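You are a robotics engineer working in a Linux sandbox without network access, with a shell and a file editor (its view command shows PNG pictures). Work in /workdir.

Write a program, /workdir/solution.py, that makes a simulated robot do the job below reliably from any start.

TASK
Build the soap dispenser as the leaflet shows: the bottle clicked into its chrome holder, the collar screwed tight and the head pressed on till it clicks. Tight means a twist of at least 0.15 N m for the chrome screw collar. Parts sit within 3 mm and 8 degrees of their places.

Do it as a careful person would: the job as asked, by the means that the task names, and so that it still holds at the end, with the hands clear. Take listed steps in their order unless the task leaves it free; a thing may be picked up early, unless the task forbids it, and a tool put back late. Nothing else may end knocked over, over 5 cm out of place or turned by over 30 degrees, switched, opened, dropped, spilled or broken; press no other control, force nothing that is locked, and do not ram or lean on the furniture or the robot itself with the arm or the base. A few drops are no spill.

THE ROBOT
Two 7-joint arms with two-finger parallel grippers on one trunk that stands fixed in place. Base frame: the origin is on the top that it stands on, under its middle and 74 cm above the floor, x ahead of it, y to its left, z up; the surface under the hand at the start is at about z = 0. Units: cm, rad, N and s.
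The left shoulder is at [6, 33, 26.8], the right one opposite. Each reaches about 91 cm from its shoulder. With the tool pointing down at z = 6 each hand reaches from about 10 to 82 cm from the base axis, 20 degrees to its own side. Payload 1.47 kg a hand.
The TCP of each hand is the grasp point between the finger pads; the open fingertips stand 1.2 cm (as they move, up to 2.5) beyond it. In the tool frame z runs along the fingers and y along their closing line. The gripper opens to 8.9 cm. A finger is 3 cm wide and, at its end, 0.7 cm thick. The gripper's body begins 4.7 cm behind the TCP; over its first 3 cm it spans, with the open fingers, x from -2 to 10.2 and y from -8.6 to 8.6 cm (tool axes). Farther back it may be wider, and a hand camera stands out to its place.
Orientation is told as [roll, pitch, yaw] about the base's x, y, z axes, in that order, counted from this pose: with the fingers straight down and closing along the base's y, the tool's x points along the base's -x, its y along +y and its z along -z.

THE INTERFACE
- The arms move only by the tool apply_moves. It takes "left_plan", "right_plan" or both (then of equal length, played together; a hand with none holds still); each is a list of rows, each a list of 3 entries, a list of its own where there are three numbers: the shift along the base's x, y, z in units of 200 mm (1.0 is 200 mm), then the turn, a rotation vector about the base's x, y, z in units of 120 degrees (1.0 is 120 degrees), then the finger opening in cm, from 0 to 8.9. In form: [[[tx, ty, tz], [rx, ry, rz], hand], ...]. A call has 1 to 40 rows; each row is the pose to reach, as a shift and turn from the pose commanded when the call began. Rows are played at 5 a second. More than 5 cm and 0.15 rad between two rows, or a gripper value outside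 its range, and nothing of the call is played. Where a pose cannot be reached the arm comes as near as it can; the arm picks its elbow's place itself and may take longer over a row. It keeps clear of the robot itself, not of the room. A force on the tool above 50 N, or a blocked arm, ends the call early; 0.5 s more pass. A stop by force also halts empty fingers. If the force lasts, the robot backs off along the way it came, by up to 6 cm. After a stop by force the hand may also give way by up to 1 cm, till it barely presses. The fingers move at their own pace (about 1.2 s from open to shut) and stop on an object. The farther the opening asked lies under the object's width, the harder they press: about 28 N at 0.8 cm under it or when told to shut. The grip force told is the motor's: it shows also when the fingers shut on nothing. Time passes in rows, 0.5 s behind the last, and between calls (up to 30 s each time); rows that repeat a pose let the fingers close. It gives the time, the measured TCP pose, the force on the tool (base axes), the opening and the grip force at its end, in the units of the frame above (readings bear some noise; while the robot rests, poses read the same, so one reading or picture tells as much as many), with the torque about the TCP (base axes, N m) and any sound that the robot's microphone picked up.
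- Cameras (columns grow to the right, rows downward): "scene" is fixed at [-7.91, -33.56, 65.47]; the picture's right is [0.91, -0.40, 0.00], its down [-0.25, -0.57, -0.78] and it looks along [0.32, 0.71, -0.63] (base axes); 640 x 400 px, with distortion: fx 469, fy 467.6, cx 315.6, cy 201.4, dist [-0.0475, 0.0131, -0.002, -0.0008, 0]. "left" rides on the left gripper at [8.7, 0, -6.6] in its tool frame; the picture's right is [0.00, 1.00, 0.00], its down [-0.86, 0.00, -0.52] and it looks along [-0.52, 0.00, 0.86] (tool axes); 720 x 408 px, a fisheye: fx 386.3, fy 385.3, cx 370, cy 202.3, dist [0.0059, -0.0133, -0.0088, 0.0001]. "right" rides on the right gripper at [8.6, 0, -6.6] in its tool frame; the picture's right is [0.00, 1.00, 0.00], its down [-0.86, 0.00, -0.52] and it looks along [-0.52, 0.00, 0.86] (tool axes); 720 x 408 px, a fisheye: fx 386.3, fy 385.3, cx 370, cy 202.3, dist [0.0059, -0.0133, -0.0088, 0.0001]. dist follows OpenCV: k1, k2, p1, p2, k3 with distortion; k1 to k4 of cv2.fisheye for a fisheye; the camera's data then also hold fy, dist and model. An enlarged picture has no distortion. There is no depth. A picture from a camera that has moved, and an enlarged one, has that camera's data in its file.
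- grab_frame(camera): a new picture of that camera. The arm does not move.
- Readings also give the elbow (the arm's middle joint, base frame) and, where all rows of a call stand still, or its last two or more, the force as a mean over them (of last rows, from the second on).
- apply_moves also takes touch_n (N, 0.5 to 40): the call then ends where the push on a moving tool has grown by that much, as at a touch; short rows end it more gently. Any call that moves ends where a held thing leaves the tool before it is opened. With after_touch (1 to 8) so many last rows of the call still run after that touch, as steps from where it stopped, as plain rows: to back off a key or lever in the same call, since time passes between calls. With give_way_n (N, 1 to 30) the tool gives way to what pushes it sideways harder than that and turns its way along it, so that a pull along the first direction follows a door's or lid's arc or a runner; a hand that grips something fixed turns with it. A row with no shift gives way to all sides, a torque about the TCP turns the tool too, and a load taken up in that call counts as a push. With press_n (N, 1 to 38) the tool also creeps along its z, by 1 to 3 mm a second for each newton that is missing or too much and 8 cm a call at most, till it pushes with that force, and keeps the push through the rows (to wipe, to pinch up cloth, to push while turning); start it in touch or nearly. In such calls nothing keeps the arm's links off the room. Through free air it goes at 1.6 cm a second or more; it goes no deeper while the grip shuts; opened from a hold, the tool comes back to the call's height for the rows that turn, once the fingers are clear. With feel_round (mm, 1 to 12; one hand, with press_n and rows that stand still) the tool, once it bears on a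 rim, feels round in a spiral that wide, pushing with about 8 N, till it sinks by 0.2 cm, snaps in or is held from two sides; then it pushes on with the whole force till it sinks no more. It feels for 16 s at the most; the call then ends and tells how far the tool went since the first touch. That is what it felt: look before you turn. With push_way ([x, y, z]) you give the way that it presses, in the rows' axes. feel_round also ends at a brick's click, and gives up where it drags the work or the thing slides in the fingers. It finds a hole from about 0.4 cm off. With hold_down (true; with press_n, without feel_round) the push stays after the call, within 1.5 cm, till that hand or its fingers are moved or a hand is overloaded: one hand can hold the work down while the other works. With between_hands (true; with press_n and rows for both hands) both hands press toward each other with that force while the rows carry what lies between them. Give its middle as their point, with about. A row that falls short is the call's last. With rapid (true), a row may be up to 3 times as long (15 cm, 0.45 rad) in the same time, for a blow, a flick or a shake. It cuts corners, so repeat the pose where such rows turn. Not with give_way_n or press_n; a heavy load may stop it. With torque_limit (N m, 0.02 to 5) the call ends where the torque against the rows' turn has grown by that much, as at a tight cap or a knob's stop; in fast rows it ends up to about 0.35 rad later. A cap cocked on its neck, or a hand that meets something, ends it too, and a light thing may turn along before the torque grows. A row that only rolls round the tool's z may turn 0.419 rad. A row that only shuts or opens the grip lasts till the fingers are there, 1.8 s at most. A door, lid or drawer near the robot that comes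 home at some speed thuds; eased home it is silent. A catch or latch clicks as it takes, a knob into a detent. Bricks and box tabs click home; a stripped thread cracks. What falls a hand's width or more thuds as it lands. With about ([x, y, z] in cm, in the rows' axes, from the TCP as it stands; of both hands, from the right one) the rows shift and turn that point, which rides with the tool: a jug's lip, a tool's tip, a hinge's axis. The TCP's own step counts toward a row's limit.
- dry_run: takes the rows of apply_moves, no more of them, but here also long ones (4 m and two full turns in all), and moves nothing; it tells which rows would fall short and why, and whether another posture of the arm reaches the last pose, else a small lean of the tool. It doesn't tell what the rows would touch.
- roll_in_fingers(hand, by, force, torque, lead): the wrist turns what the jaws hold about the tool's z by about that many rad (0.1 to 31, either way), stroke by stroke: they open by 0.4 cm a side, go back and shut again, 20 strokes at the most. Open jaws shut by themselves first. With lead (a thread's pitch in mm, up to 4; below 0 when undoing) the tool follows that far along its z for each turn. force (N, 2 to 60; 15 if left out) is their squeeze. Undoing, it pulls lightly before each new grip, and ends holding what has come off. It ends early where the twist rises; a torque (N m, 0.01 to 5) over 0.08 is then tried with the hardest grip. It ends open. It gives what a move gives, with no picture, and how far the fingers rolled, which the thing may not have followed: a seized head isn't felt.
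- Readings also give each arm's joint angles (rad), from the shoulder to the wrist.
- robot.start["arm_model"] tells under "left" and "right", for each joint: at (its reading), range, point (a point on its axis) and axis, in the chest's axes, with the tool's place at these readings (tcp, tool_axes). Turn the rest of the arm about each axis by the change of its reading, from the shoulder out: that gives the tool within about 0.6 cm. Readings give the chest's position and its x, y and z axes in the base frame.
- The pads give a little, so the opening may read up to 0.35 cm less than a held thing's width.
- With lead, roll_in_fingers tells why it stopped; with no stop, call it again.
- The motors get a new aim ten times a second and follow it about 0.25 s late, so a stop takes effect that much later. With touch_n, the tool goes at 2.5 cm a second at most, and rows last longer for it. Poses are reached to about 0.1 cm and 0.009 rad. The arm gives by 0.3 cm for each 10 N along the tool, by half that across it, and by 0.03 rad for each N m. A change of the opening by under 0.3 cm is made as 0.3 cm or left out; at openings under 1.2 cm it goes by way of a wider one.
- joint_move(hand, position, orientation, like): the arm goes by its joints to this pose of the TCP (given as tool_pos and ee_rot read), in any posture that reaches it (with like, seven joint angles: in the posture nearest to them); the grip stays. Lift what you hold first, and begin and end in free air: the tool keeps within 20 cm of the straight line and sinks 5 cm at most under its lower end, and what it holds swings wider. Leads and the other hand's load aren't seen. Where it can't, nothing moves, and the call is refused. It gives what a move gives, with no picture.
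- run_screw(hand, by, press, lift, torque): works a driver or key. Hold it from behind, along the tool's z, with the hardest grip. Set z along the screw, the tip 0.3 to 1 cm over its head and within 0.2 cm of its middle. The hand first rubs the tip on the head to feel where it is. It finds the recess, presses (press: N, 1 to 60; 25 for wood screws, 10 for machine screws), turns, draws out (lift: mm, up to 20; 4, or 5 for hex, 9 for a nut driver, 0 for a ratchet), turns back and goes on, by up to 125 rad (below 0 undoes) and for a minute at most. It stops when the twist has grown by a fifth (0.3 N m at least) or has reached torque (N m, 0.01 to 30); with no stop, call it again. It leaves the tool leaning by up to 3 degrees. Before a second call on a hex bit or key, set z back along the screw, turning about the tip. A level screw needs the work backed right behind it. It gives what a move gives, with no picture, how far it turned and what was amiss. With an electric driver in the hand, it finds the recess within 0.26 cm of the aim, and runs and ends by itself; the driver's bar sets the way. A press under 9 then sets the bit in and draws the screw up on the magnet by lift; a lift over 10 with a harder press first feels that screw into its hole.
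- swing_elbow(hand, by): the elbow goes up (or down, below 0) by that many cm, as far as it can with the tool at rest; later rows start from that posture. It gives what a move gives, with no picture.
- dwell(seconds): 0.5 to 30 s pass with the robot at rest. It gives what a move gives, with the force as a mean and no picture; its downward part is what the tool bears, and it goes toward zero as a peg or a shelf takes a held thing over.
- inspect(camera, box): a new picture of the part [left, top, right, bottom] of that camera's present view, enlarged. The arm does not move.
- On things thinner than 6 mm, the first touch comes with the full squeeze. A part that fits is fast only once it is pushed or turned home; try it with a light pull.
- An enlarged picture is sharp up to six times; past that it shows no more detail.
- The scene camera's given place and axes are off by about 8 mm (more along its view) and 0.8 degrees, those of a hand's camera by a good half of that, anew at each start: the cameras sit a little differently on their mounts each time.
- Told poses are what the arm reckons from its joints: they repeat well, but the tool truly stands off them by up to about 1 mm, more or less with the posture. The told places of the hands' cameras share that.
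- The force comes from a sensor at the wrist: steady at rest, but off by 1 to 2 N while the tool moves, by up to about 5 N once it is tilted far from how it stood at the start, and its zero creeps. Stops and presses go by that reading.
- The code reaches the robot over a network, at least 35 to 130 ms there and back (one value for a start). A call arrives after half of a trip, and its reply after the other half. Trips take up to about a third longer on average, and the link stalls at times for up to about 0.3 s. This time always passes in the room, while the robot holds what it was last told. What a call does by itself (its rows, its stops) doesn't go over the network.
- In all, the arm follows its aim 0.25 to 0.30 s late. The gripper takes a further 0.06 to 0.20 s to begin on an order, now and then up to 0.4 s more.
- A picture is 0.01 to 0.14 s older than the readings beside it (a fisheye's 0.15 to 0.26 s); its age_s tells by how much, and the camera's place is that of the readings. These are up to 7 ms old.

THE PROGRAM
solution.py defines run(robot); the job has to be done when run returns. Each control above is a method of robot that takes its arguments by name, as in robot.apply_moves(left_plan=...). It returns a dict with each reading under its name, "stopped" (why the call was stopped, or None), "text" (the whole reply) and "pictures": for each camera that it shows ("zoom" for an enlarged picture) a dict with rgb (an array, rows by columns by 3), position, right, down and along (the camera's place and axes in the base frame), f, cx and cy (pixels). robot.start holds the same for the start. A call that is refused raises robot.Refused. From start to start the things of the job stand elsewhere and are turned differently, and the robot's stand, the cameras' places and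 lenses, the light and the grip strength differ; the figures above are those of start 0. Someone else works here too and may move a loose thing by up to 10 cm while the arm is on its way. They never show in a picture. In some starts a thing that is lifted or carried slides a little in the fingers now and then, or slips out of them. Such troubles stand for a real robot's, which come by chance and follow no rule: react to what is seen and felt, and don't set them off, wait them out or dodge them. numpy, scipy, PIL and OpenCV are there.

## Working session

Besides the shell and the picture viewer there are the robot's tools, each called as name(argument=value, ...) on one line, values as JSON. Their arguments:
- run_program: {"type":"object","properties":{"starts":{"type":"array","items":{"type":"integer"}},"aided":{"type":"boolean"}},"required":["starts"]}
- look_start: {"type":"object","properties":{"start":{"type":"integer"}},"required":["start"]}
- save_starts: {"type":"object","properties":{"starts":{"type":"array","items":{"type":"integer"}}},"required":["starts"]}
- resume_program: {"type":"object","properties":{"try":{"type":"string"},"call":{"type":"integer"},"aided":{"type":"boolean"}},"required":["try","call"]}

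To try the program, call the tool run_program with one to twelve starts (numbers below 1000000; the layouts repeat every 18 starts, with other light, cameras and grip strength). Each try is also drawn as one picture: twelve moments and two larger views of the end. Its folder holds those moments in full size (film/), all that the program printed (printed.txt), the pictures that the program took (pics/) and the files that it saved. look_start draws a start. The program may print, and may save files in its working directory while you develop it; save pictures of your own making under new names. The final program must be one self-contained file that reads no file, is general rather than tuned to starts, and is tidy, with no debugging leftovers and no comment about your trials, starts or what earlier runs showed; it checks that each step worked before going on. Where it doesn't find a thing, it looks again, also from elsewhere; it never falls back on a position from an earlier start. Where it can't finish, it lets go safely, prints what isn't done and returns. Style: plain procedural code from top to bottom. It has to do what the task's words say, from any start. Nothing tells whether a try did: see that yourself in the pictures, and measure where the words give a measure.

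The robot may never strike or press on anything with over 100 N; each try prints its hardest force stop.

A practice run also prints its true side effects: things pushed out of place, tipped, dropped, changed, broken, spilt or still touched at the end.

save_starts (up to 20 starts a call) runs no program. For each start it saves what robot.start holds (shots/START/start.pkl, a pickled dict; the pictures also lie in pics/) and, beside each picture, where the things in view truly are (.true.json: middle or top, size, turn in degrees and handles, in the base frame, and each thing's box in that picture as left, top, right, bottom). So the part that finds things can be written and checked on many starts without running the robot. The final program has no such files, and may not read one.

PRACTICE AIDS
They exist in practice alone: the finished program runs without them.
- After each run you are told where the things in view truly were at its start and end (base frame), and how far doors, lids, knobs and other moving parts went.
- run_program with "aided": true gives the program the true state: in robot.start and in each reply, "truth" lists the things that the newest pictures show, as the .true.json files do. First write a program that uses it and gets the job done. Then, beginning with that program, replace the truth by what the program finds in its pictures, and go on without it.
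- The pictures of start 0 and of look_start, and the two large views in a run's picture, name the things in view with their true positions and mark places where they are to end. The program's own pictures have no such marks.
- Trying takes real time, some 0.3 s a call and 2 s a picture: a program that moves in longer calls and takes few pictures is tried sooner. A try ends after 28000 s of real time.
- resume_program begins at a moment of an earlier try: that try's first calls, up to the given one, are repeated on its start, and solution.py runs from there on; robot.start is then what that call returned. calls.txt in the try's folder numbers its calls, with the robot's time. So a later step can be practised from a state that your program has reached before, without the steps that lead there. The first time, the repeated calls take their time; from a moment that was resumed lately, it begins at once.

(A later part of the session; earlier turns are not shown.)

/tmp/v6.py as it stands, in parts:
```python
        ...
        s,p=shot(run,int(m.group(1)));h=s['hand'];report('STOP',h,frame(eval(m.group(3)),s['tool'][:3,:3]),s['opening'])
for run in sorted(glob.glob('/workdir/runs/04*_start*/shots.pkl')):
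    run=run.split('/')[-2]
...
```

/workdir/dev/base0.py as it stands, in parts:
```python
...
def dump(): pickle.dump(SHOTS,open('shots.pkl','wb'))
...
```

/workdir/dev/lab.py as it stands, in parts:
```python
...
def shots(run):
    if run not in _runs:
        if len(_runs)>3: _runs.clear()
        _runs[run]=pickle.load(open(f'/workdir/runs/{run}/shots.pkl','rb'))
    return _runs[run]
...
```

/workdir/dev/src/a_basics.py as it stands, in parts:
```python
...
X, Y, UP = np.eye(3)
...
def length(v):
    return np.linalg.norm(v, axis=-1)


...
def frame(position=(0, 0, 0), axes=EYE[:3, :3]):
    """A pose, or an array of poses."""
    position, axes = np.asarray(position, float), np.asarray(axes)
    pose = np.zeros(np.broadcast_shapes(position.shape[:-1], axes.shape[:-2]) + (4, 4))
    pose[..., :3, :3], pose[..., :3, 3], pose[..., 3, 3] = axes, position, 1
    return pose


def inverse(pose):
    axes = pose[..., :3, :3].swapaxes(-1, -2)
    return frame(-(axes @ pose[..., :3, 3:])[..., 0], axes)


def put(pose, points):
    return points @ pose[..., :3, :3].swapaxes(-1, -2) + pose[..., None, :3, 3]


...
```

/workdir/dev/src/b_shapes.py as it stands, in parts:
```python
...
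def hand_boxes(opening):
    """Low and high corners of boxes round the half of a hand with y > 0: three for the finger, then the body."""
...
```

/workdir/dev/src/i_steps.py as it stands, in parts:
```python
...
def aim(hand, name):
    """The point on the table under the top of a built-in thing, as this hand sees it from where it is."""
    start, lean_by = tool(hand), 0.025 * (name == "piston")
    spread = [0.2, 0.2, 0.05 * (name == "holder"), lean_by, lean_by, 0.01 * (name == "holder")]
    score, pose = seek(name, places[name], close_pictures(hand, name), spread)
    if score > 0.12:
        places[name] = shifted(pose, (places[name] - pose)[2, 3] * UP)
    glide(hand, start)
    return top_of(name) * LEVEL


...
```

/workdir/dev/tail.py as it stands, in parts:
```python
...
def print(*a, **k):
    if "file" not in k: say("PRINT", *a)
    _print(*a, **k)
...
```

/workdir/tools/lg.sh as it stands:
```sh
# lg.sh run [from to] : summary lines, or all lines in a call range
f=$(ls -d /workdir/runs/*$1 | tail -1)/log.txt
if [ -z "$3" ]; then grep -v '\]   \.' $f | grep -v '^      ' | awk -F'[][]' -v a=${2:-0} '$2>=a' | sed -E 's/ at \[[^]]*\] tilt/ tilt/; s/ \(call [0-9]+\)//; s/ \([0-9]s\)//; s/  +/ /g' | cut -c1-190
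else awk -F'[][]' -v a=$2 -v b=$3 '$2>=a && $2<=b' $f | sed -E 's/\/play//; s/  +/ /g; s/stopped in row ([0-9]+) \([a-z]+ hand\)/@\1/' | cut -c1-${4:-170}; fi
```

run_program(starts=[33,70,69,88,76,73,84,81,77,80,72], aided=true)

```text
start 33: the program ran to its end; ended at 1168 s after 1334 calls; force stops 0; side effects: none; picture: runs/043_start33/film.png
truly, at the start (base frame, cm): blue neck seal middle [30.5, -6.0, 0.5], turned -176.0 degrees; white pump chamber middle [49.7, -42.4, 1.0], turned -34.0 degrees; steel valve ball middle [27.6, -33.7, 2.5], turned -84.0 degrees; steel pump spring middle [15.8, -31.1, 1.3], turned -63.0 degrees; green pump piston middle [32.5, -35.9, 4.2], turned -84.0 degrees; frosted square bottle middle [14.6, -10.1, 2.9], turned -178.0 degrees; chrome screw collar middle [48.5, -11.3, 1.7], turned -8.0 degrees; chrome pump head middle [44.8, -25.7, 1.4], turned -121.0 degrees; leaflet middle [64.0, -8.2, 13.3], turned -86.0 degrees; pump parts board middle [30.8, -40.4, 4.4], turned -84.0 degrees; wash bag middle [48.4, -71.8, 6.3], turned 6.0 degrees
truly, at the end (base frame, cm): blue neck seal middle [30.0, -19.1, 11.8], turned -180.0 degrees; white pump chamber middle [29.9, -19.1, 7.0], turned -140.0 degrees; steel valve ball middle [29.9, -19.1, 8.7], turned -83.0 degrees; steel pump spring middle [30.0, -19.1, 9.8], turned -26.0 degrees; green pump piston middle [30.0, -19.1, 14.0], turned -90.0 degrees; frosted square bottle middle [30.0, -19.0, 6.2], turned -4.0 degrees; chrome screw collar middle [30.0, -19.0, 12.0], turned -34.0 degrees; chrome pump head middle [28.3, -19.1, 17.8], turned -90.0 degrees; pump parts board middle [30.8, -40.4, 4.4], turned -84.0 degrees
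Mishap: the hand has stopped short of the spring
Mishap: the hand has stopped short of the spring
Mishap: the hand has stopped short of the spring
Mishap: the hand has stopped short of the spring
Mishap: the hand has stopped short of the spring
Mishap: the hand has stopped short of the spring
The dispenser is built.

start 70: the program ran to its end; ended at 965 s after 739 calls; force stops 0; side effects: none; picture: runs/043_start70/film.png
truly, at the start (base frame, cm): blue neck seal middle [29.7, 0.9, 0.5], turned 93.0 degrees; white pump chamber middle [22.3, 11.0, 1.0], turned -61.0 degrees; steel valve ball middle [17.4, -4.9, 2.5], turned -111.0 degrees; steel pump spring middle [35.9, -28.9, 1.3], turned 95.0 degrees; green pump piston middle [20.7, -9.2, 4.2], turned -111.0 degrees; frosted square bottle middle [17.6, 13.6, 2.9], turned 113.0 degrees; chrome screw collar middle [28.7, 31.0, 1.7], turned -38.0 degrees; chrome pump head middle [30.1, 10.2, 1.4], turned 170.0 degrees; leaflet middle [58.5, 1.0, 13.3], turned -89.0 degrees; pump parts board middle [17.2, -12.3, 4.4], turned -111.0 degrees; wash bag middle [43.5, 59.1, 6.3], turned -6.0 degrees; wash bag middle [43.4, -46.8, 6.3], turned 6.0 degrees
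truly, at the end (base frame, cm): blue neck seal middle [24.9, 6.0, 11.8], turned 109.0 degrees; white pump chamber middle [24.9, 6.0, 7.0], turned -66.0 degrees; steel valve ball middle [24.9, 6.0, 8.7], turned -108.0 degrees; steel pump spring middle [24.9, 6.0, 9.8], turned 159.0 degrees; green pump piston middle [24.9, 6.1, 14.0], turned -97.0 degrees; frosted square bottle middle [24.9, 6.0, 6.2], turned 0.0 degrees; chrome screw collar middle [24.9, 6.0, 12.0], turned -77.0 degrees; chrome pump head middle [23.3, 6.1, 17.8], turned -90.0 degrees; wash bag middle [43.4, -46.8, 6.3], turned 6.0 degrees; wash bag middle [43.5, 59.1, 6.3], turned -6.0 degrees
Mishap: the collar has slipped out of the fingers
The dispenser is built.

start 69: the program ran to its end; ended at 898 s after 801 calls; force stops 0; side effects: none; picture: runs/043_start69/film.png
truly, at the start (base frame, cm): blue neck seal middle [30.5, -6.0, 0.5], turned -176.0 degrees; white pump chamber middle [49.7, -42.4, 1.0], turned -34.0 degrees; steel valve ball middle [27.6, -33.7, 2.5], turned -84.0 degrees; steel pump spring middle [15.8, -31.1, 1.3], turned -63.0 degrees; green pump piston middle [32.5, -35.9, 4.2], turned -84.0 degrees; frosted square bottle middle [14.6, -10.1, 2.9], turned -178.0 degrees; chrome screw collar middle [48.5, -11.2, 1.7], turned -8.0 degrees; chrome pump head middle [44.8, -25.7, 1.4], turned -121.0 degrees; leaflet middle [64.0, -8.2, 13.3], turned -86.0 degrees; pump parts board middle [30.8, -40.3, 4.4], turned -84.0 degrees; wash bag middle [48.4, -71.8, 6.3], turned 6.0 degrees; wash bag middle [48.5, 34.1, 6.3], turned -6.0 degrees
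truly, at the end (base frame, cm): blue neck seal middle [30.0, -19.0, 11.8], turned 164.0 degrees; white pump chamber middle [30.0, -19.0, 7.0], turned -132.0 degrees; steel valve ball middle [30.0, -19.0, 8.7], turned 156.0 degrees; steel pump spring middle [30.0, -19.0, 9.8], turned -58.0 degrees; green pump piston middle [30.0, -19.0, 14.0], turned -88.0 degrees; frosted square bottle middle [30.0, -19.0, 6.2], turned -4.0 degrees; chrome screw collar middle [30.0, -19.0, 12.0], turned -33.0 degrees; chrome pump head middle [28.4, -19.1, 17.8], turned -90.0 degrees; pump parts board middle [30.9, -40.4, 4.4], turned -84.0 degrees
Mishap: the hand has stopped short of the spring
The dispenser is built.

start 88: the program ran to its end; ended at 1081 s after 805 calls; force stops 0; side effects: none; picture: runs/043_start88/film.png
truly, at the start (base frame, cm): blue neck seal middle [29.7, 0.9, 0.5], turned 93.0 degrees; white pump chamber middle [22.3, 11.0, 1.0], turned -61.0 degrees; steel valve ball middle [17.4, -4.9, 2.5], turned -111.0 degrees; steel pump spring middle [35.9, -28.9, 1.3], turned 95.0 degrees; green pump piston middle [20.7, -9.2, 4.2], turned -111.0 degrees; frosted square bottle middle [17.6, 13.6, 2.9], turned 113.0 degrees; chrome screw collar middle [28.7, 31.0, 1.7], turned -38.0 degrees; chrome pump head middle [30.1, 10.2, 1.4], turned 170.0 degrees; leaflet middle [58.5, 1.0, 13.3], turned -89.0 degrees; pump parts board middle [17.2, -12.3, 4.4], turned -111.0 degrees
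truly, at the end (base frame, cm): blue neck seal middle [25.0, 6.1, 11.8], turned 75.0 degrees; white pump chamber middle [25.0, 6.0, 7.0], turned -165.0 degrees; steel valve ball middle [25.0, 6.0, 8.7], turned -99.0 degrees; steel pump spring middle [25.0, 6.1, 9.8], turned 149.0 degrees; green pump piston middle [25.0, 6.0, 14.0], turned -99.0 degrees; frosted square bottle middle [25.0, 6.0, 6.2], turned 0.0 degrees; chrome screw collar middle [25.0, 6.0, 12.0], turned -55.0 degrees; chrome pump head middle [23.4, 6.1, 17.8], turned -92.0 degrees; wash bag middle [43.4, -46.8, 6.3], turned 6.0 degrees; wash bag middle [43.5, 59.1, 6.3], turned -6.0 degrees
Mishap: the seal has slipped out of the fingers
The dispenser is built.

start 76: the program ran to its end; ended at 863 s after 749 calls; force stops 0; side effects: none; picture: runs/043_start76/film.png
truly, at the start (base frame, cm): blue neck seal middle [35.9, -28.2, 0.5], turned 27.0 degrees; white pump chamber middle [19.0, -30.0, 1.0], turned -124.0 degrees; steel valve ball middle [19.9, -41.4, 2.5], turned -100.0 degrees; steel pump spring middle [21.8, -14.9, 1.3], turned 75.0 degrees; green pump piston middle [23.9, -45.0, 4.2], turned -100.0 degrees; frosted square bottle middle [14.3, 1.9, 2.9], turned -70.0 degrees; chrome screw collar middle [15.2, -16.4, 1.7], turned 111.0 degrees; chrome pump head middle [38.6, -20.4, 1.4], turned -161.0 degrees; leaflet middle [55.3, -13.9, 13.3], turned -85.0 degrees; pump parts board middle [21.0, -48.8, 4.4], turned -100.0 degrees; wash bag middle [43.4, -76.8, 6.3], turned 6.0 degrees; wash bag middle [43.5, 29.1, 6.3], turned -6.0 degrees
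truly, at the end (base frame, cm): blue neck seal middle [25.0, -24.0, 11.8], turned 43.0 degrees; white pump chamber middle [25.0, -24.0, 7.0], turned 6.0 degrees; steel pump spring middle [25.0, -24.0, 9.8], turned -19.0 degrees; green pump piston middle [25.0, -23.9, 14.0], turned -84.0 degrees; frosted square bottle middle [25.0, -24.0, 6.2], turned 86.0 degrees; chrome screw collar middle [25.0, -24.0, 12.0], turned 110.0 degrees; chrome pump head middle [23.3, -23.9, 17.7], turned -90.0 degrees; pump parts board middle [21.0, -48.7, 4.4], turned -100.0 degrees
Mishap: the chamber has slipped out of the fingers
The dispenser is built.

start 73: the program ran to its end; ended at 876 s after 743 calls; force stops 0; side effects: none; picture: runs/043_start73/film.png
truly, at the start (base frame, cm): blue neck seal middle [41.7, 24.3, 0.5], turned -21.0 degrees; white pump chamber middle [31.0, 20.4, 2.6], turned -128.0 degrees; steel valve ball middle [15.4, 11.0, 2.5], turned -82.0 degrees; steel pump spring middle [23.5, 14.4, 0.8], turned 106.0 degrees; green pump piston middle [20.4, 8.9, 4.2], turned -82.0 degrees; frosted square bottle middle [39.2, 37.9, 2.9], turned -94.0 degrees; chrome screw collar middle [38.8, 15.5, 1.7], turned 153.0 degrees; chrome pump head middle [30.5, 6.9, 1.4], turned -51.0 degrees; leaflet middle [60.2, 15.4, 13.3], turned -95.0 degrees; wash bag middle [48.4, -31.8, 6.3], turned 6.0 degrees; wash bag middle [48.5, 74.1, 6.3], turned -6.0 degrees; pump parts board middle [18.8, 4.4, 4.4], turned -82.0 degrees
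truly, at the end (base frame, cm): blue neck seal middle [30.0, 21.0, 11.8], turned -40.0 degrees; white pump chamber middle [30.0, 21.0, 7.0], turned -91.0 degrees; steel valve ball middle [30.0, 21.0, 8.7], turned -111.0 degrees; steel pump spring middle [30.0, 21.1, 9.8], turned -51.0 degrees; green pump piston middle [30.0, 21.0, 14.0], turned -102.0 degrees; frosted square bottle middle [30.0, 21.0, 6.2], turned 86.0 degrees; chrome screw collar middle [30.0, 21.0, 12.0], turned 143.0 degrees; chrome pump head middle [28.3, 21.1, 17.8], turned -90.0 degrees
The dispenser is built.

start 84: the program ran to its end; ended at 1360 s after 1016 calls; force stops 0; side effects: none; picture: runs/043_start84/film.png
truly, at the start (base frame, cm): blue neck seal middle [9.8, 18.1, 0.5], turned -52.0 degrees; white pump chamber middle [31.2, -23.3, 1.0], turned -23.0 degrees; steel valve ball middle [16.2, -25.0, 2.5], turned -92.0 degrees; steel pump spring middle [19.8, -8.8, 1.8], turned 120.0 degrees; green pump piston middle [20.8, -27.9, 4.2], turned -92.0 degrees; frosted square bottle middle [14.8, 6.4, 2.9], turned 70.0 degrees; chrome screw collar middle [28.1, 12.8, 1.7], turned 114.0 degrees; chrome pump head middle [10.6, -8.5, 1.4], turned 130.0 degrees; wash bag middle [38.4, -61.8, 6.3], turned 6.0 degrees; leaflet middle [53.9, -19.0, 13.3], turned -84.0 degrees; pump parts board middle [18.4, -32.1, 4.4], turned -92.0 degrees
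truly, at the end (base frame, cm): blue neck seal middle [20.0, -9.0, 11.8], turned 24.0 degrees; white pump chamber middle [20.1, -9.0, 7.0], turned -68.0 degrees; steel valve ball middle [20.1, -9.0, 8.7], turned -43.0 degrees; steel pump spring middle [20.1, -9.0, 9.8], turned 145.0 degrees; green pump piston middle [20.6, -26.0, 4.3], turned -94.0 degrees; frosted square bottle middle [20.0, -9.0, 6.2], turned 92.0 degrees; chrome screw collar middle [28.1, 12.8, 1.7], turned 114.0 degrees; chrome pump head middle [10.6, -8.5, 1.4], turned 130.0 degrees; wash bag middle [38.5, 44.1, 6.3], turned -6.0 degrees; wash bag middle [38.4, -61.8, 6.3], turned 6.0 degrees
Mishap: the piston is not where it was seen
Mishap: the piston is not where it was seen
Mishap: the piston is not on the dispenser
Mishap: the piston is not where it was seen
Mishap: the piston is not where it was seen
Mishap: the piston is not on the dispenser
Mishap: the piston is not where it was seen
Mishap: the piston is not where it was seen
Mishap: the piston is not on the dispenser
Mishap: the piston is not in sight
Not done: piston, collar, head

start 81: the program ran to its end; ended at 928 s after 837 calls; force stops 0; side effects: none; picture: runs/043_start81/film.png
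truly, at the start (base frame, cm): blue neck seal middle [14.2, 56.7, 0.5], turned -112.0 degrees; white pump chamber middle [17.1, 31.0, 1.0], turned 153.0 degrees; steel valve ball middle [20.3, 10.5, 2.5], turned -123.0 degrees; steel pump spring middle [19.5, 3.5, 2.1], turned -19.0 degrees; green pump piston middle [22.6, 5.6, 4.2], turned -123.0 degrees; frosted square bottle middle [30.2, 36.0, 2.9], turned -97.0 degrees; chrome screw collar middle [43.3, 52.3, 1.7], turned -100.0 degrees; chrome pump head middle [12.4, 20.2, 1.4], turned 45.0 degrees; leaflet middle [54.1, 15.4, 13.3], turned -86.0 degrees; pump parts board middle [18.5, 3.3, 4.4], turned -123.0 degrees; wash bag middle [43.4, -26.8, 6.3], turned 6.0 degrees
truly, at the end (base frame, cm): blue neck seal middle [24.9, 26.1, 11.8], turned 173.0 degrees; white pump chamber middle [24.9, 26.1, 7.0], turned -37.0 degrees; steel valve ball middle [24.9, 26.1, 8.7], turned -91.0 degrees; steel pump spring middle [24.9, 26.0, 9.8], turned 19.0 degrees; green pump piston middle [24.9, 26.0, 14.0], turned -93.0 degrees; frosted square bottle middle [24.9, 26.0, 6.2], turned -90.0 degrees; chrome screw collar middle [24.9, 26.0, 12.0], turned -147.0 degrees; chrome pump head middle [23.2, 26.1, 17.8], turned -91.0 degrees
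Mishap: the piston is not on the dispenser
Mishap: the piston is not where it was seen
The dispenser is built.

start 77: the program ran to its end; ended at 1017 s after 825 calls; force stops 0; side effects: none; picture: runs/043_start77/film.png
truly, at the start (base frame, cm): blue neck seal middle [37.1, 13.6, 0.5], turned -9.0 degrees; white pump chamber middle [26.4, 3.2, 1.3], turned -42.0 degrees; steel valve ball middle [17.9, -1.1, 2.5], turned -94.0 degrees; steel pump spring middle [26.5, 11.0, 1.3], turned 81.0 degrees; green pump piston middle [22.3, -4.2, 4.2], turned -94.0 degrees; frosted square bottle middle [29.2, 21.5, 2.9], turned 145.0 degrees; chrome screw collar middle [20.7, 32.1, 1.7], turned 86.0 degrees; chrome pump head middle [7.7, -23.0, 1.4], turned 70.0 degrees; leaflet middle [53.3, 13.8, 13.3], turned -85.0 degrees; wash bag middle [38.5, 64.1, 6.3], turned -6.0 degrees; pump parts board middle [19.8, -8.2, 4.4], turned -94.0 degrees
truly, at the end (base frame, cm): blue neck seal middle [20.0, 11.0, 11.8], turned -27.0 degrees; white pump chamber middle [20.0, 11.0, 7.0], turned -77.0 degrees; steel valve ball middle [20.0, 11.0, 8.7], turned 5.0 degrees; steel pump spring middle [20.0, 10.9, 9.8], turned 66.0 degrees; green pump piston middle [20.0, 11.0, 14.0], turned -84.0 degrees; frosted square bottle middle [20.0, 11.0, 6.2], turned -4.0 degrees; chrome screw collar middle [20.0, 11.0, 12.0], turned 103.0 degrees; chrome pump head middle [18.3, 10.9, 17.8], turned -90.0 degrees; wash bag middle [38.4, -41.8, 6.3], turned 6.0 degrees
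Mishap: the piston is not on the dispenser
Mishap: the piston is not in sight
The dispenser is built.

start 80: the program ran to its end; ended at 749 s after 656 calls; force stops 0; side effects: none; picture: runs/043_start80/film.png
truly, at the start (base frame, cm): blue neck seal middle [44.1, 52.1, 0.5], turned 139.0 degrees; white pump chamber middle [19.7, 5.4, 1.0], turned -92.0 degrees; steel valve ball middle [38.6, 19.7, 2.5], turned -95.0 degrees; steel pump spring middle [13.4, 21.5, 1.3], turned 176.0 degrees; green pump piston middle [42.9, 16.6, 4.2], turned -95.0 degrees; frosted square bottle middle [33.7, 35.0, 2.9], turned 59.0 degrees; chrome screw collar middle [46.7, 33.1, 1.7], turned -178.0 degrees; chrome pump head middle [46.7, -10.3, 1.4], turned -4.0 degrees; pump parts board middle [40.4, 12.6, 4.4], turned -95.0 degrees; leaflet middle [63.6, 22.7, 13.3], turned -96.0 degrees; wash bag middle [48.4, -31.8, 6.3], turned 6.0 degrees; wash bag middle [48.5, 74.1, 6.3], turned -6.0 degrees
truly, at the end (base frame, cm): blue neck seal middle [30.0, 21.0, 11.8], turned 76.0 degrees; white pump chamber middle [30.1, 21.0, 7.0], turned -131.0 degrees; steel valve ball middle [30.1, 21.0, 8.7], turned -77.0 degrees; steel pump spring middle [30.0, 21.0, 9.8], turned -151.0 degrees; green pump piston middle [30.0, 21.0, 14.0], turned -79.0 degrees; frosted square bottle middle [30.0, 21.0, 6.2], turned -94.0 degrees; chrome screw collar middle [30.0, 21.0, 12.0], turned 148.0 degrees; chrome pump head middle [28.4, 21.0, 17.8], turned -90.0 degrees
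The dispenser is built.

start 72: the program ran to its end; ended at 889 s after 823 calls; force stops 0; side effects: none; picture: runs/043_start72/film.png
truly, at the start (base frame, cm): blue neck seal middle [28.0, 31.1, 0.5], turned 54.0 degrees; white pump chamber middle [9.2, 17.7, 1.0], turned -171.0 degrees; steel valve ball middle [14.3, 2.6, 2.5], turned -77.0 degrees; steel pump spring middle [15.4, 9.9, 1.3], turned 132.0 degrees; green pump piston middle [19.4, 0.9, 4.2], turned -77.0 degrees; frosted square bottle middle [22.3, 41.1, 2.9], turned 3.0 degrees; chrome screw collar middle [33.1, 46.6, 1.7], turned 88.0 degrees; chrome pump head middle [29.2, 18.4, 1.4], turned -174.0 degrees; leaflet middle [48.9, 21.9, 13.3], turned -96.0 degrees; pump parts board middle [18.3, -3.6, 4.4], turned -77.0 degrees; wash bag middle [38.5, 74.1, 6.3], turned -6.0 degrees; wash bag middle [38.4, -31.8, 6.3], turned 6.0 degrees
truly, at the end (base frame, cm): blue neck seal middle [20.0, 21.0, 11.7], turned 32.0 degrees; white pump chamber middle [20.0, 21.0, 7.0], turned -77.0 degrees; steel valve ball middle [20.0, 21.0, 8.7], turned -141.0 degrees; steel pump spring middle [20.0, 21.0, 9.8], turned 157.0 degrees; green pump piston middle [20.0, 21.0, 14.0], turned -94.0 degrees; frosted square bottle middle [20.0, 21.0, 6.2], turned -4.0 degrees; chrome screw collar middle [20.0, 21.0, 12.0], turned -62.0 degrees; chrome pump head middle [18.4, 21.0, 17.9], turned -89.0 degrees; wash bag middle [38.4, -31.8, 6.3], turned 6.0 degrees
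The dispenser is built.
```

```bash
cd /workdir; grep -n "MOVED\|DONE" runs/043_start84/log.txt | cut -c1-150; n=$(grep "spring DONE" runs/043_start84/log.txt | awk -F'[][]' '{print $2}'); bash tools/lg.sh 043_start84 $n | head -24
```

```text
139:[202] build_in ===== bottle DONE t=269.0 real=666 clicks 1 pops 0 (109s)
213:[297] build_in ===== seal DONE t=345.8 real=813 clicks 1 pops 0 (8s)
269:[363] build_in ===== chamber DONE t=429.1 real=954 clicks 1 pops 0 (7s)
317:[442] MOVED piston [20.8, -28.0, 4.2] -> [20.8, -26.5, 6.8] since call 441
318:[442] MOVED board [18.4, -32.1, 4.4] -> [18.4, -30.4, 6.3] since call 441
320:[443] MOVED piston [20.8, -26.5, 6.8] -> [20.6, -26.0, 4.3] since call 442
321:[443] MOVED board [18.4, -30.4, 6.3] -> [18.3, -29.0, 4.4] since call 442
340:[463] build_in ===== ball DONE t=510.4 real=1100 clicks 1 pops 0 (20s)
377:[512] build_in ===== spring DONE t=562.3 real=1183 clicks 1 pops 0 (6s)
[512] bore_shows ('chamber', 'ball', 'spring') [0.62]
[512] build_in ===== spring DONE t=562.3 real=1183 clicks 1 pops 0
[522] plan_grasp piston goalz 10.6 left pitch 10 width 1.0 merit 2.22 at [ 20.98 -27.26 6.22] way [0. 0. 8.]
[529] find_near score -0.06 piston tilt 0.0 | TRUE [20.6, -26.0, 4.3] tilt 25 yaw -94.0 err [ 0.39 -1.3 -0.1 ]
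[538] find_near score -0.07 piston tilt 0.0 | TRUE [20.6, -26.0, 4.3] tilt 25 yaw -94.0 err [ 0.39 -1.3 -0.1 ]
[538] PRINT Mishap: the piston is not where it was seen
[559] survey 
[603] comb_table piston tilt 94.0 | TRUE [20.6, -26.0, 4.3] tilt 25 yaw -94.0 err [11.03 77.98 -3.63] (12s)
[604] plan_grasp piston goalz 10.6 NONE
[610] find_near score -0.00 piston tilt 94.0 | TRUE [20.6, -26.0, 4.3] tilt 25 yaw -94.0 err [11.03 77.98 -3.63]
[610] PRINT Mishap: the piston is not where it was seen
[622] see_on_dispenser score [0.09 0.23] piston tilt 6.3 | TRUE [20.6, -26.0, 4.3] tilt 25 yaw -94.0 err [-0.57 16.96 7.15]
[629] press_on top 16.76 clicks 1 pops 0
[639] PRINT Mishap: the piston is not on the dispenser
[660] survey 
[702] comb_table piston tilt 94.0 | TRUE [20.6, -26.0, 4.3] tilt 25 yaw -94.0 err [ 12.23 -43.35 -3.63] (13s)
[703] plan_grasp piston goalz 10.6 NONE
[709] find_near score 0.01 piston tilt 94.0 | TRUE [20.6, -26.0, 4.3] tilt 25 yaw -94.0 err [ 12.23 -43.35 -3.63]
[709] PRINT Mishap: the piston is not where it was seen
[729] survey 
[771] comb_table piston tilt 94.0 | TRUE [20.6, -26.0, 4.3] tilt 25 yaw -94.0 err [ 30.42 -42.23 -3.63] (11s)
[772] plan_grasp piston goalz 10.6 NONE
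[778] find_near score 0.00 piston tilt 94.0 | TRUE [20.6, -26.0, 4.3] tilt 25 yaw -94.0 err [ 30.42 -42.23 -3.63]
[778] PRINT Mishap: the piston is not where it was seen
```

```bash
cd /workdir; for s in 81 77; do n=$(grep "spring DONE" runs/043_start$s/log.txt | awk -F'[][]' '{print $2}'); bash tools/lg.sh 043_start$s $n | sed '/piston DONE/q' | tail -n +7; done; grep -h "see_on_dispenser.*piston" runs/04[123]*/log.txt | sed -E 's/.*score \[([^]]*)\].*/\1/' | tr '\n' '|'
```

```text
[462] measure_load scores [0.46] in tool [0.01 0.01 1.65] piston tilt 0.1 | TRUE [22.7, 5.7, 12.2] tilt 0 yaw -123.0 err [ 0.02 -0.03 -0.01]
[471] aim score [0.4] spot [24.96 25.96 0. ] chamber tilt 0.0 | TRUE [25.0, 26.1, 7.0] tilt 0 yaw -37.0 err [-0.04 -0.14 0.03]
[472] measure_load scores [0.45] in tool [0.01 0.01 1.64] piston tilt 0.1 | TRUE [25.0, 26.0, 20.1] tilt 0 yaw -93.0 err [ 0.02 -0.01 -0. ]
[486] lower piston True bottom [24.93 26.01 10.8 ]
[509] PRINT Mishap: the piston is not on the dispenser
[531] survey 
[572] comb_table piston tilt 94.0 | TRUE [25.0, 26.0, 14.0] tilt 0 yaw -93.0 err [ 12.2 59.19 -13.33]
[574] plan_grasp piston goalz 10.6 NONE
[580] find_near score 0.00 piston tilt 94.0 | TRUE [25.0, 26.0, 14.0] tilt 0 yaw -93.0 err [ 12.2 59.19 -13.33]
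[580] PRINT Mishap: the piston is not where it was seen
[588] see_on_dispenser score [0.24 0.32] piston tilt 0.3 | TRUE [25.0, 26.0, 14.0] tilt 0 yaw -93.0 err [0.01 0.04 0. ]
[595] press_on top 17.38 clicks 1 pops 0
[595] build_in ===== piston DONE t=676.2 real=1298 clicks 1 pops 0
[401] measure_load scores [0.35] in tool [0.03 0.02 1.54] piston tilt 0.1 | TRUE [22.3, -4.2, 12.2] tilt 0 yaw -94.0 err [ 0.05 -0.02 0.01]
[409] aim score [0.31] spot [20. 10.86 0. ] chamber tilt 0.0 | TRUE [20.0, 10.9, 7.0] tilt 0 yaw -72.0 err [-0. -0.04 0.03]
[410] measure_load scores [0.34] in tool [0.03 0.02 1.54] piston tilt 0.3 | TRUE [19.8, 10.9, 20.0] tilt 1 yaw -79.0 err [ 0.03 -0.04 -0.05]
[421] lower piston True bottom [19.98 10.88 10.83]
[443] PRINT Mishap: the piston is not on the dispenser
[467] survey 
[511] PRINT Mishap: the piston is not in sight
[525] see_on_dispenser score [0.13 0.22] piston tilt 4.2 | TRUE [19.9, 10.9, 14.0] tilt 0 yaw -79.0 err [-0.08 -0.02 -0.12]
[532] press_on top 17.34 clicks 1 pops 0
[532] build_in ===== piston DONE t=679.3 real=1317 clicks 1 pops 0
0.32|0.28|0.36|0.24|0.31|0.28|0.31|0.21|0.24|0.28|0.34|0.28|0.31|0.3|0.23|0.31|0.28|0.34|0.23 0.31|0.19 0.3 |0.17 0.3 |0.14 0.21|0.2  0.31|0.21 0.2 |0.13 0.22|0.24 0.29|0.24 0.32|0.09 0.23|0.24 0.37|
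```

```bash
cd /workdir; for s in 33 69; do grep -B60 "stopped short" runs/043_start$s/log.txt | grep "plan_grasp\|stopped short" -B1 | grep -v "dry\|^--\|PRINT" | cut -c1-150; grep "plan_grasp spring" runs/043_start$s/log.txt | tail -1; done; sed -i "s/('042_start33','042_start51')/('043_start33','043_start69')/; s#runs/04\*_start#runs/043_start[36]#" /tmp/v6.py; python /tmp/v6.py | cut -c1-200
```

```text
[359]   . park/travel/swing r [26.0, -45.01, 44.98] F [0.4, -0.1, 0.8] Mz 0.0 o 1.95 0.1   
[368] plan_grasp ball goalz 12.7 left pitch 0 width 1.1 merit 1.90 at [ 27.53 -33.09   4.48] way [0. 0. 8.] (11s)
[422] plan_grasp spring goalz 11.8 right pitch -30 width 1.58 merit 1.28 at [ 15.87 -31.12   3.75] way [2.   0.54 7.73] (6s)
[433]   . close_in/move/play r [16.7, -30.84, 6.92] F [0.7, -0.2, 0.7] Mz -0.03 o 2.61 0.0 {'touch_n': 5}  
[490] plan_grasp spring goalz 11.8 left pitch 40 width 1.58 merit 0.40 at [ 16.4  -30.96   3.76] way [2.64 0.71 7.52] (12s)
[501]   . close_in/move/play l [16.94, -30.91, 5.25] F [-1.1, -1.3, -0.2] Mz -0.09 o 2.51 0.0 {'touch_n': 5}  
[601] plan_grasp spring goalz 11.8 left pitch -20 width 1.58 merit 1.10 at [ 15.86 -31.17   3.7 ] way [1.34 0.36 7.88] (22s)
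[611]   . close_in/move/play l [16.41, -31.06, 7.18] F [-1.0, -0.4, -0.1] Mz 0.0 o 2.51 0.0 {'touch_n': 5}  
[665] plan_grasp spring goalz 11.8 left pitch -40 width 1.58 merit 0.36 at [ 16.69 -31.18   3.76] way [0. 0. 8.] (10s)
[677]   . close_in/move/play l [16.73, -31.15, 10.37] F [-1.2, -0.7, 0.1] Mz -0.07 o 2.51 0.1 {'touch_n': 5}  
[776] plan_grasp spring goalz 11.8 left pitch -20 width 1.58 merit 0.26 at [ 15.86 -31.1    3.7 ] way [1.34 0.36 7.88] (25s)
[787]   . close_in/move/play l [16.38, -30.99, 7.26] F [-0.6, -0.7, -0.3] Mz -0.02 o 2.51 0.0 {'touch_n': 5}  
[890] plan_grasp spring goalz 11.8 left pitch 40 width 1.58 merit -0.16 at [ 16.85 -31.16   3.75] way [2.74 0.   7.52] (23s)
[900]   . close_in/move/play l [17.19, -31.17, 4.78] F [-0.8, -0.8, -0.1] Mz -0.07 o 2.51 0.0 {'touch_n': 5}  
[1003] plan_grasp spring goalz 11.8 left pitch 40 width 1.58 merit -0.69 at [ 16.77 -30.85   3.75] way [2.64 0.71 7.52] (26s)
[324]   . park/travel/swing r [25.96, -44.96, 45.02] F [-0.2, 0.4, -0.2] Mz 0.0 o 1.96 0.0   
[333] plan_grasp ball goalz 12.7 left pitch 0 width 1.1 merit 1.90 at [ 27.58 -33.21   4.48] way [0. 0. 8.] (11s)
[388] plan_grasp spring goalz 11.8 right pitch -30 width 1.58 merit 1.28 at [ 15.88 -31.05   3.75] way [2.   0.54 7.73] (6s)
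[399]   . close_in/move/play r [16.66, -30.77, 6.31] F [-0.1, 1.1, 0.9] Mz 0.09 o 2.6 0.1 {'touch_n': 5}  
[495] plan_grasp spring goalz 11.8 left pitch 40 width 1.58 merit 0.42 at [ 16.89 -30.75   3.75] way [2.64 0.71 7.52] (22s)
STOP r [ 16.7 -30.8   6.9] z [-0.48 -0.13 -0.87] stand [ 3.4  4.3  5.3  6.5  5.9  7.1  5.1 15.4] wrist 9.4 ownarm 6.3 wr 4.0 other 51.7 46.8 j [-0.5  3.   1.2]
STOP l [ 16.9 -30.9   5.2] z [-0.62 -0.17 -0.77] stand [3.5 4.4 5.9 7.4 7.1 9.  5.1 1.8] wrist 12.6 ownarm 26.7 wr 26.3 other 3.9 11.5 j [0.9 1.3 1.1]
STOP l [ 16.4 -31.1   7.2] z [-0.33 -0.09 -0.94] stand [ 3.4  4.2  4.6  5.5  4.6  5.1  3.  14.6] wrist 8.1 ownarm 27.1 wr 26.5 other 3.7 5.8 j [0.8 1.4 1. ]
STOP l [ 16.7 -31.2  10.4] z [-0.64  0.   -0.77] stand [ 3.1  4.   5.5  7.1  6.8  8.7  6.7 15.5] wrist 11.7 ownarm 27.3 wr 25.3 other 5.9 12.2 j [1.  1.  1.5]
STOP l [ 16.4 -31.    7.3] z [-0.33 -0.09 -0.94] stand [ 3.4  4.2  4.6  5.5  4.6  5.1  3.  14.6] wrist 8.2 ownarm 27.1 wr 26.5 other 3.7 5.8 j [0.8 1.4 1. ]
STOP l [ 17.2 -31.2   4.8] z [-0.64  0.   -0.77] stand [3.5 4.5 6.  7.6 7.3 9.2 5.3 2. ] wrist 12.5 ownarm 27.4 wr 25.3 other 4.2 11.9 j [1.1 0.9 1.4]
STOP r [ 16.7 -30.8   6.3] z [-0.48 -0.13 -0.87] stand [ 3.4  4.3  5.4  6.5  5.9  7.1  5.  15.4] wrist 9.0 ownarm 6.6 wr 3.8 other 51.7 46.8 j [-0.5  3.   1.1]
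ok 33 l [ 16.7 -30.8   3.7] z [-0.62 -0.16 -0.77] stand [2.7 3.6 5.8 7.3 6.9 8.8 5.  1.7] wrist 12.6 ownarm 26.6 wr 26.4 other 4.7 11.4 j [0.9 1.3 1.1]
ok 69 l [ 16.8 -30.8   3.8] z [-0.62 -0.18 -0.76] stand [2.7 3.6 5.8 7.4 7.  8.9 5.1 1.8] wrist 12.8 ownarm 26.6 wr 26.4 other 4.8 11.5 j [0.9 1.3 1.1]
[[-3.05433, 3.05433], [-2.02458, 2.05949], [-3.05433, 3.05433], [-0.05236, 3.15905], [-3.05433, 3.05433], [-1.65806, 3.10669], [-3.05433, 3.05433]]
```

```bash
cd /workdir; cat > /tmp/v7.py <<'EOF'
exec(open('/workdir/dev/lab.py').read())
from scipy.optimize import least_squares
stops=[];oks=[]
for f in sorted(glob.glob('/workdir/runs/04*_start*/shots.pkl')):
    run=f.split('/')[-2];log=open(f'/workdir/runs/{run}/log.txt').read()
    for m in re.finditer(r'\[(\d+)\]   \. close_in/move/play (\w) (\[.*?\]).*\n.*stopped short',log):
        s=[s for s in shots(run) if s['n']<=int(m.group(1))][-1];stops.append((run,frame(eval(m.group(3)),s['tool'][:3,:3]),s['opening']))
    for s in shots(run):
        if 'close_in' in s['who'] and 'close_pictures' not in s['who']: oks.append((run,s['tool'],s['opening']))
pickle.dump((stops,oks),open('/tmp/stops.pkl','wb'))
def dist(T,d,h): 
    p=put(T,d*UP[None])[0];return min(length(p-[6,33*s,h]) for s in (-1,1))
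near=[s for s in stops if dist(s[1],2,5)<13]
r=least_squares(lambda x:[dist(T,x[0],x[1])-x[2] for _,T,o in near],[2.5,5,9.7]);print(r.x,r.fun.round(2))
print('other stops',[(a,T[:3,3]) for a,T,o in stops if dist(T,2,5)>=13])
print('oks',sorted((round(dist(T,*r.x[:2])-r.x[2],2),a[9:],o) for a,T,o in oks)[:10])
def bg(T,o,h):
    low,high=hand_boxes(o).swapaxes(0,1);P=put(inverse(T),np.array([[6,33,h],[6,-33,h]]));P[:,1]=abs(P[:,1]);return length(P[None]-P[None].clip(low[:,None],high[:,None])).min(1)
for h in (4.5,5,5.5,6):
    print(h,'box stops',np.array([bg(T,o,h)[0] for _,T,o in near]).round(2),'oks',sorted((round(bg(T,o,h).min(),2),int(bg(T,o,h).argmin())) for _,T,o in oks)[:12])
EOF
python /tmp/v7.py | sed 's/np.float64//g'
```

```text
[2.707 4.879 9.759] [-0.15 -0.23  0.17  0.08  0.1   0.17  0.17  0.16  0.23  0.19 -0.28 -0.19 -0.2  -0.09  0.04 -0.11  0.11 -0.17]
other stops [('041_start43', array([15.92, 21.63,  4.3 ])), ('042_start61', array([15.97, 21.92,  4.17]))]
oks [((0.02), '33', 2.51), ((0.06), '69', 2.52), ((0.17), '51', 2.52), ((0.6), '77', 4.11), ((0.76), '41', 4.12), ((2.47), '66', 2.0), ((2.57), '27', 3.15), ((2.6), '39', 1.97), ((2.64), '81', 3.21), ((2.68), '84', 2.04)]
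4.5 box stops [9.11 8.31 8.29 9.11 9.13 8.5  9.19 8.48 9.23 8.26 9.   8.41 8.35 8.33 9.34 8.34 8.44 8.35] oks [((8.38), 0), ((8.41), 0), ((8.51), 0), ((8.68), 3), ((8.69), 2), ((8.69), 3), ((8.71), 2), ((8.75), 2), ((8.8), 3), ((8.89), 0), ((8.97), 2), ((9.06), 2)]
5 box stops [8.86 8.34 8.33 8.85 8.88 8.56 8.94 8.54 8.99 8.3  8.74 8.37 8.38 8.3  9.09 8.3  8.49 8.34] oks [((8.5), 0), ((8.52), 0), ((8.54), 3), ((8.55), 3), ((8.56), 3), ((8.61), 3), ((8.62), 0), ((8.66), 2), ((8.69), 2), ((8.89), 3), ((8.92), 2), ((8.99), 2)]
5.5 box stops [8.62 8.4  8.39 8.62 8.65 8.65 8.71 8.64 8.76 8.37 8.5  8.35 8.43 8.3  8.86 8.29 8.58 8.37] oks [((8.43), 3), ((8.43), 3), ((8.45), 3), ((8.45), 3), ((8.59), 3), ((8.6), 3), ((8.64), 0), ((8.66), 3), ((8.67), 0), ((8.76), 0), ((8.83), 3), ((8.83), 7)]
6 box stops [8.41 8.49 8.48 8.41 8.44 8.76 8.51 8.75 8.56 8.47 8.29 8.37 8.52 8.32 8.65 8.31 8.69 8.42] oks [((8.31), 3), ((8.34), 3), ((8.35), 3), ((8.36), 3), ((8.46), 3), ((8.47), 3), ((8.49), 3), ((8.63), 7), ((8.64), 3), ((8.75), 3), ((8.81), 0), ((8.84), 0)]
```

```bash
cd /workdir; bash tools/lg.sh 043_start84 363 446 200 | grep -v dry | tail -32
```

```text
[388] . glide/move l [25.78, -28.46, 10.53] F [-0.1, -0.4, 0.5] Mz 0.0 o 2.04 0.2 
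[389] find_near score 0.49 ball at [ 16.21 -25.06 2.45] tilt 0.0 | TRUE [16.2, -25.0, 2.5] tilt 0 yaw -92.0 (call 389) err [ 0.01 -0.06 -0.05] (0s)
[389] close_in ball False last score [0.49] (1s)
[390] . park/travel/swing l [39.99, 13.36, 30.05] F [0.2, -0.8, 0.3] Mz 0.0 o 2.04 0.0 
[391] . park/travel/swing l [25.95, 44.95, 44.99] F [0.2, 0.0, -0.2] Mz 0.01 o 2.04 0.1 
[411] plan_grasp ball goalz 12.7 left pitch -20 width 1.1 merit 1.59 at [ 16.04 -25.35 4.84] way [0. 0. 8.] (5s)
[412] . close_in/travel/swing l [32.01, 11.84, 42.01] F [0.0, -0.2, 0.0] Mz 0.0 o 2.04 0.1 
[413] REFUSED joint_move it found no way there; nothing moved
[414] . close_in/travel/swing l [40.08, 9.86, 30.01] F [-0.1, -0.3, -0.1] Mz 0.02 o 2.04 0.0 
[415] REFUSED joint_move it found no way there; nothing moved
[415] close_in ball False last score [0.49] (1s)
[416] . park/travel/swing l [25.98, 45.0, 44.98] F [-0.3, 0.0, -0.1] Mz 0.01 o 2.04 0.1 
[428] plan_grasp ball goalz 12.7 left pitch 30 width 1.1 merit 1.51 at [ 16.21 -24.97 4.86] way [0. 4. 6.93] (4s)
[429] . close_in/travel/swing l [32.04, 14.55, 41.99] F [-0.1, -0.6, -0.2] Mz 0.02 o 2.04 0.0 
[430] . close_in/travel/swing l [16.25, -20.97, 11.82] F [0.2, -0.5, 0.2] Mz 0.0 o 2.04 0.1 
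[433] . glide/move l [20.28, -18.97, 11.7] F [-0.4, -0.7, 0.3] Mz 0.05 o 2.04 0.2 
[434] find_near score 0.40 ball at [ 16.32 -25.07 2.45] tilt 0.0 | TRUE [16.2, -25.0, 2.5] tilt 0 yaw -92.0 (call 434) err [ 0.12 -0.07 -0.05] (0s)
[435] . glide/move l [16.28, -20.96, 11.83] F [-0.2, -0.3, 0.5] Mz 0.04 o 2.04 0.0 
[436] . close_in/move l [16.37, -23.99, 6.75] F [-0.5, 0.0, -0.2] Mz 0.04 o 2.04 0.1 {'touch_n': 5} 
[437] . close_in/move l [16.35, -24.56, 5.53] F [-0.1, -0.6, 0.4] Mz 0.02 o 2.04 0.2 {'touch_n': 5} 
[438] . close_in/move l [16.27, -25.03, 4.83] F [-0.2, -0.6, 0.3] Mz 0.03 o 2.04 0.2 {'touch_n': 5} 
[439] close_in ball True last score [0.4] (1s)
[440] . pick_up/grip l [16.27, -25.02, 4.84] F [-0.4, -0.6, 0.2] Mz 0.08 o 1.08 18.2 
[441] note_load in tool [-1.16 0. 2.08] ball at [ 16.25 -25.05 2.46] tilt 0.0 | TRUE [16.3, -25.0, 2.5] tilt 1 yaw -92.0 (call 441) err [-0.05 -0.05 -0.04] (0s)
[442] MOVED piston [20.8, -28.0, 4.2] -> [20.8, -26.5, 6.8] since call 441
[442] MOVED board [18.4, -32.1, 4.4] -> [18.4, -30.4, 6.3] since call 441
[442] . pick_up/move l [16.28, -22.97, 8.26] F [-0.2, -0.1, -0.7] Mz 0.04 o 1.08 16.9 {'touch_n': 10} 
[443] MOVED piston [20.8, -26.5, 6.8] -> [20.6, -26.0, 4.3] since call 442
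[443] MOVED board [18.4, -30.4, 6.3] -> [18.3, -29.0, 4.4] since call 442
[443] . glide/move l [16.25, -21.05, 11.79] F [-0.3, -0.7, 0.4] Mz 0.03 o 1.08 18.5 
[444] measure_load scores [0.39] in tool [-1.17 0. 2.08] ball at [ 16.23 -21.07 9.4 ] tilt 0.3 | TRUE [16.2, -21.0, 9.4] tilt 1 yaw -92.0 (call 444) err [ 0.03 -0.07 0. ] (0s)
[446] . carry/travel/swing l [21.2, -13.75, 30.0] F [-0.2, -0.5, 0.2] Mz 0.02 o 1.08 17.8 
```

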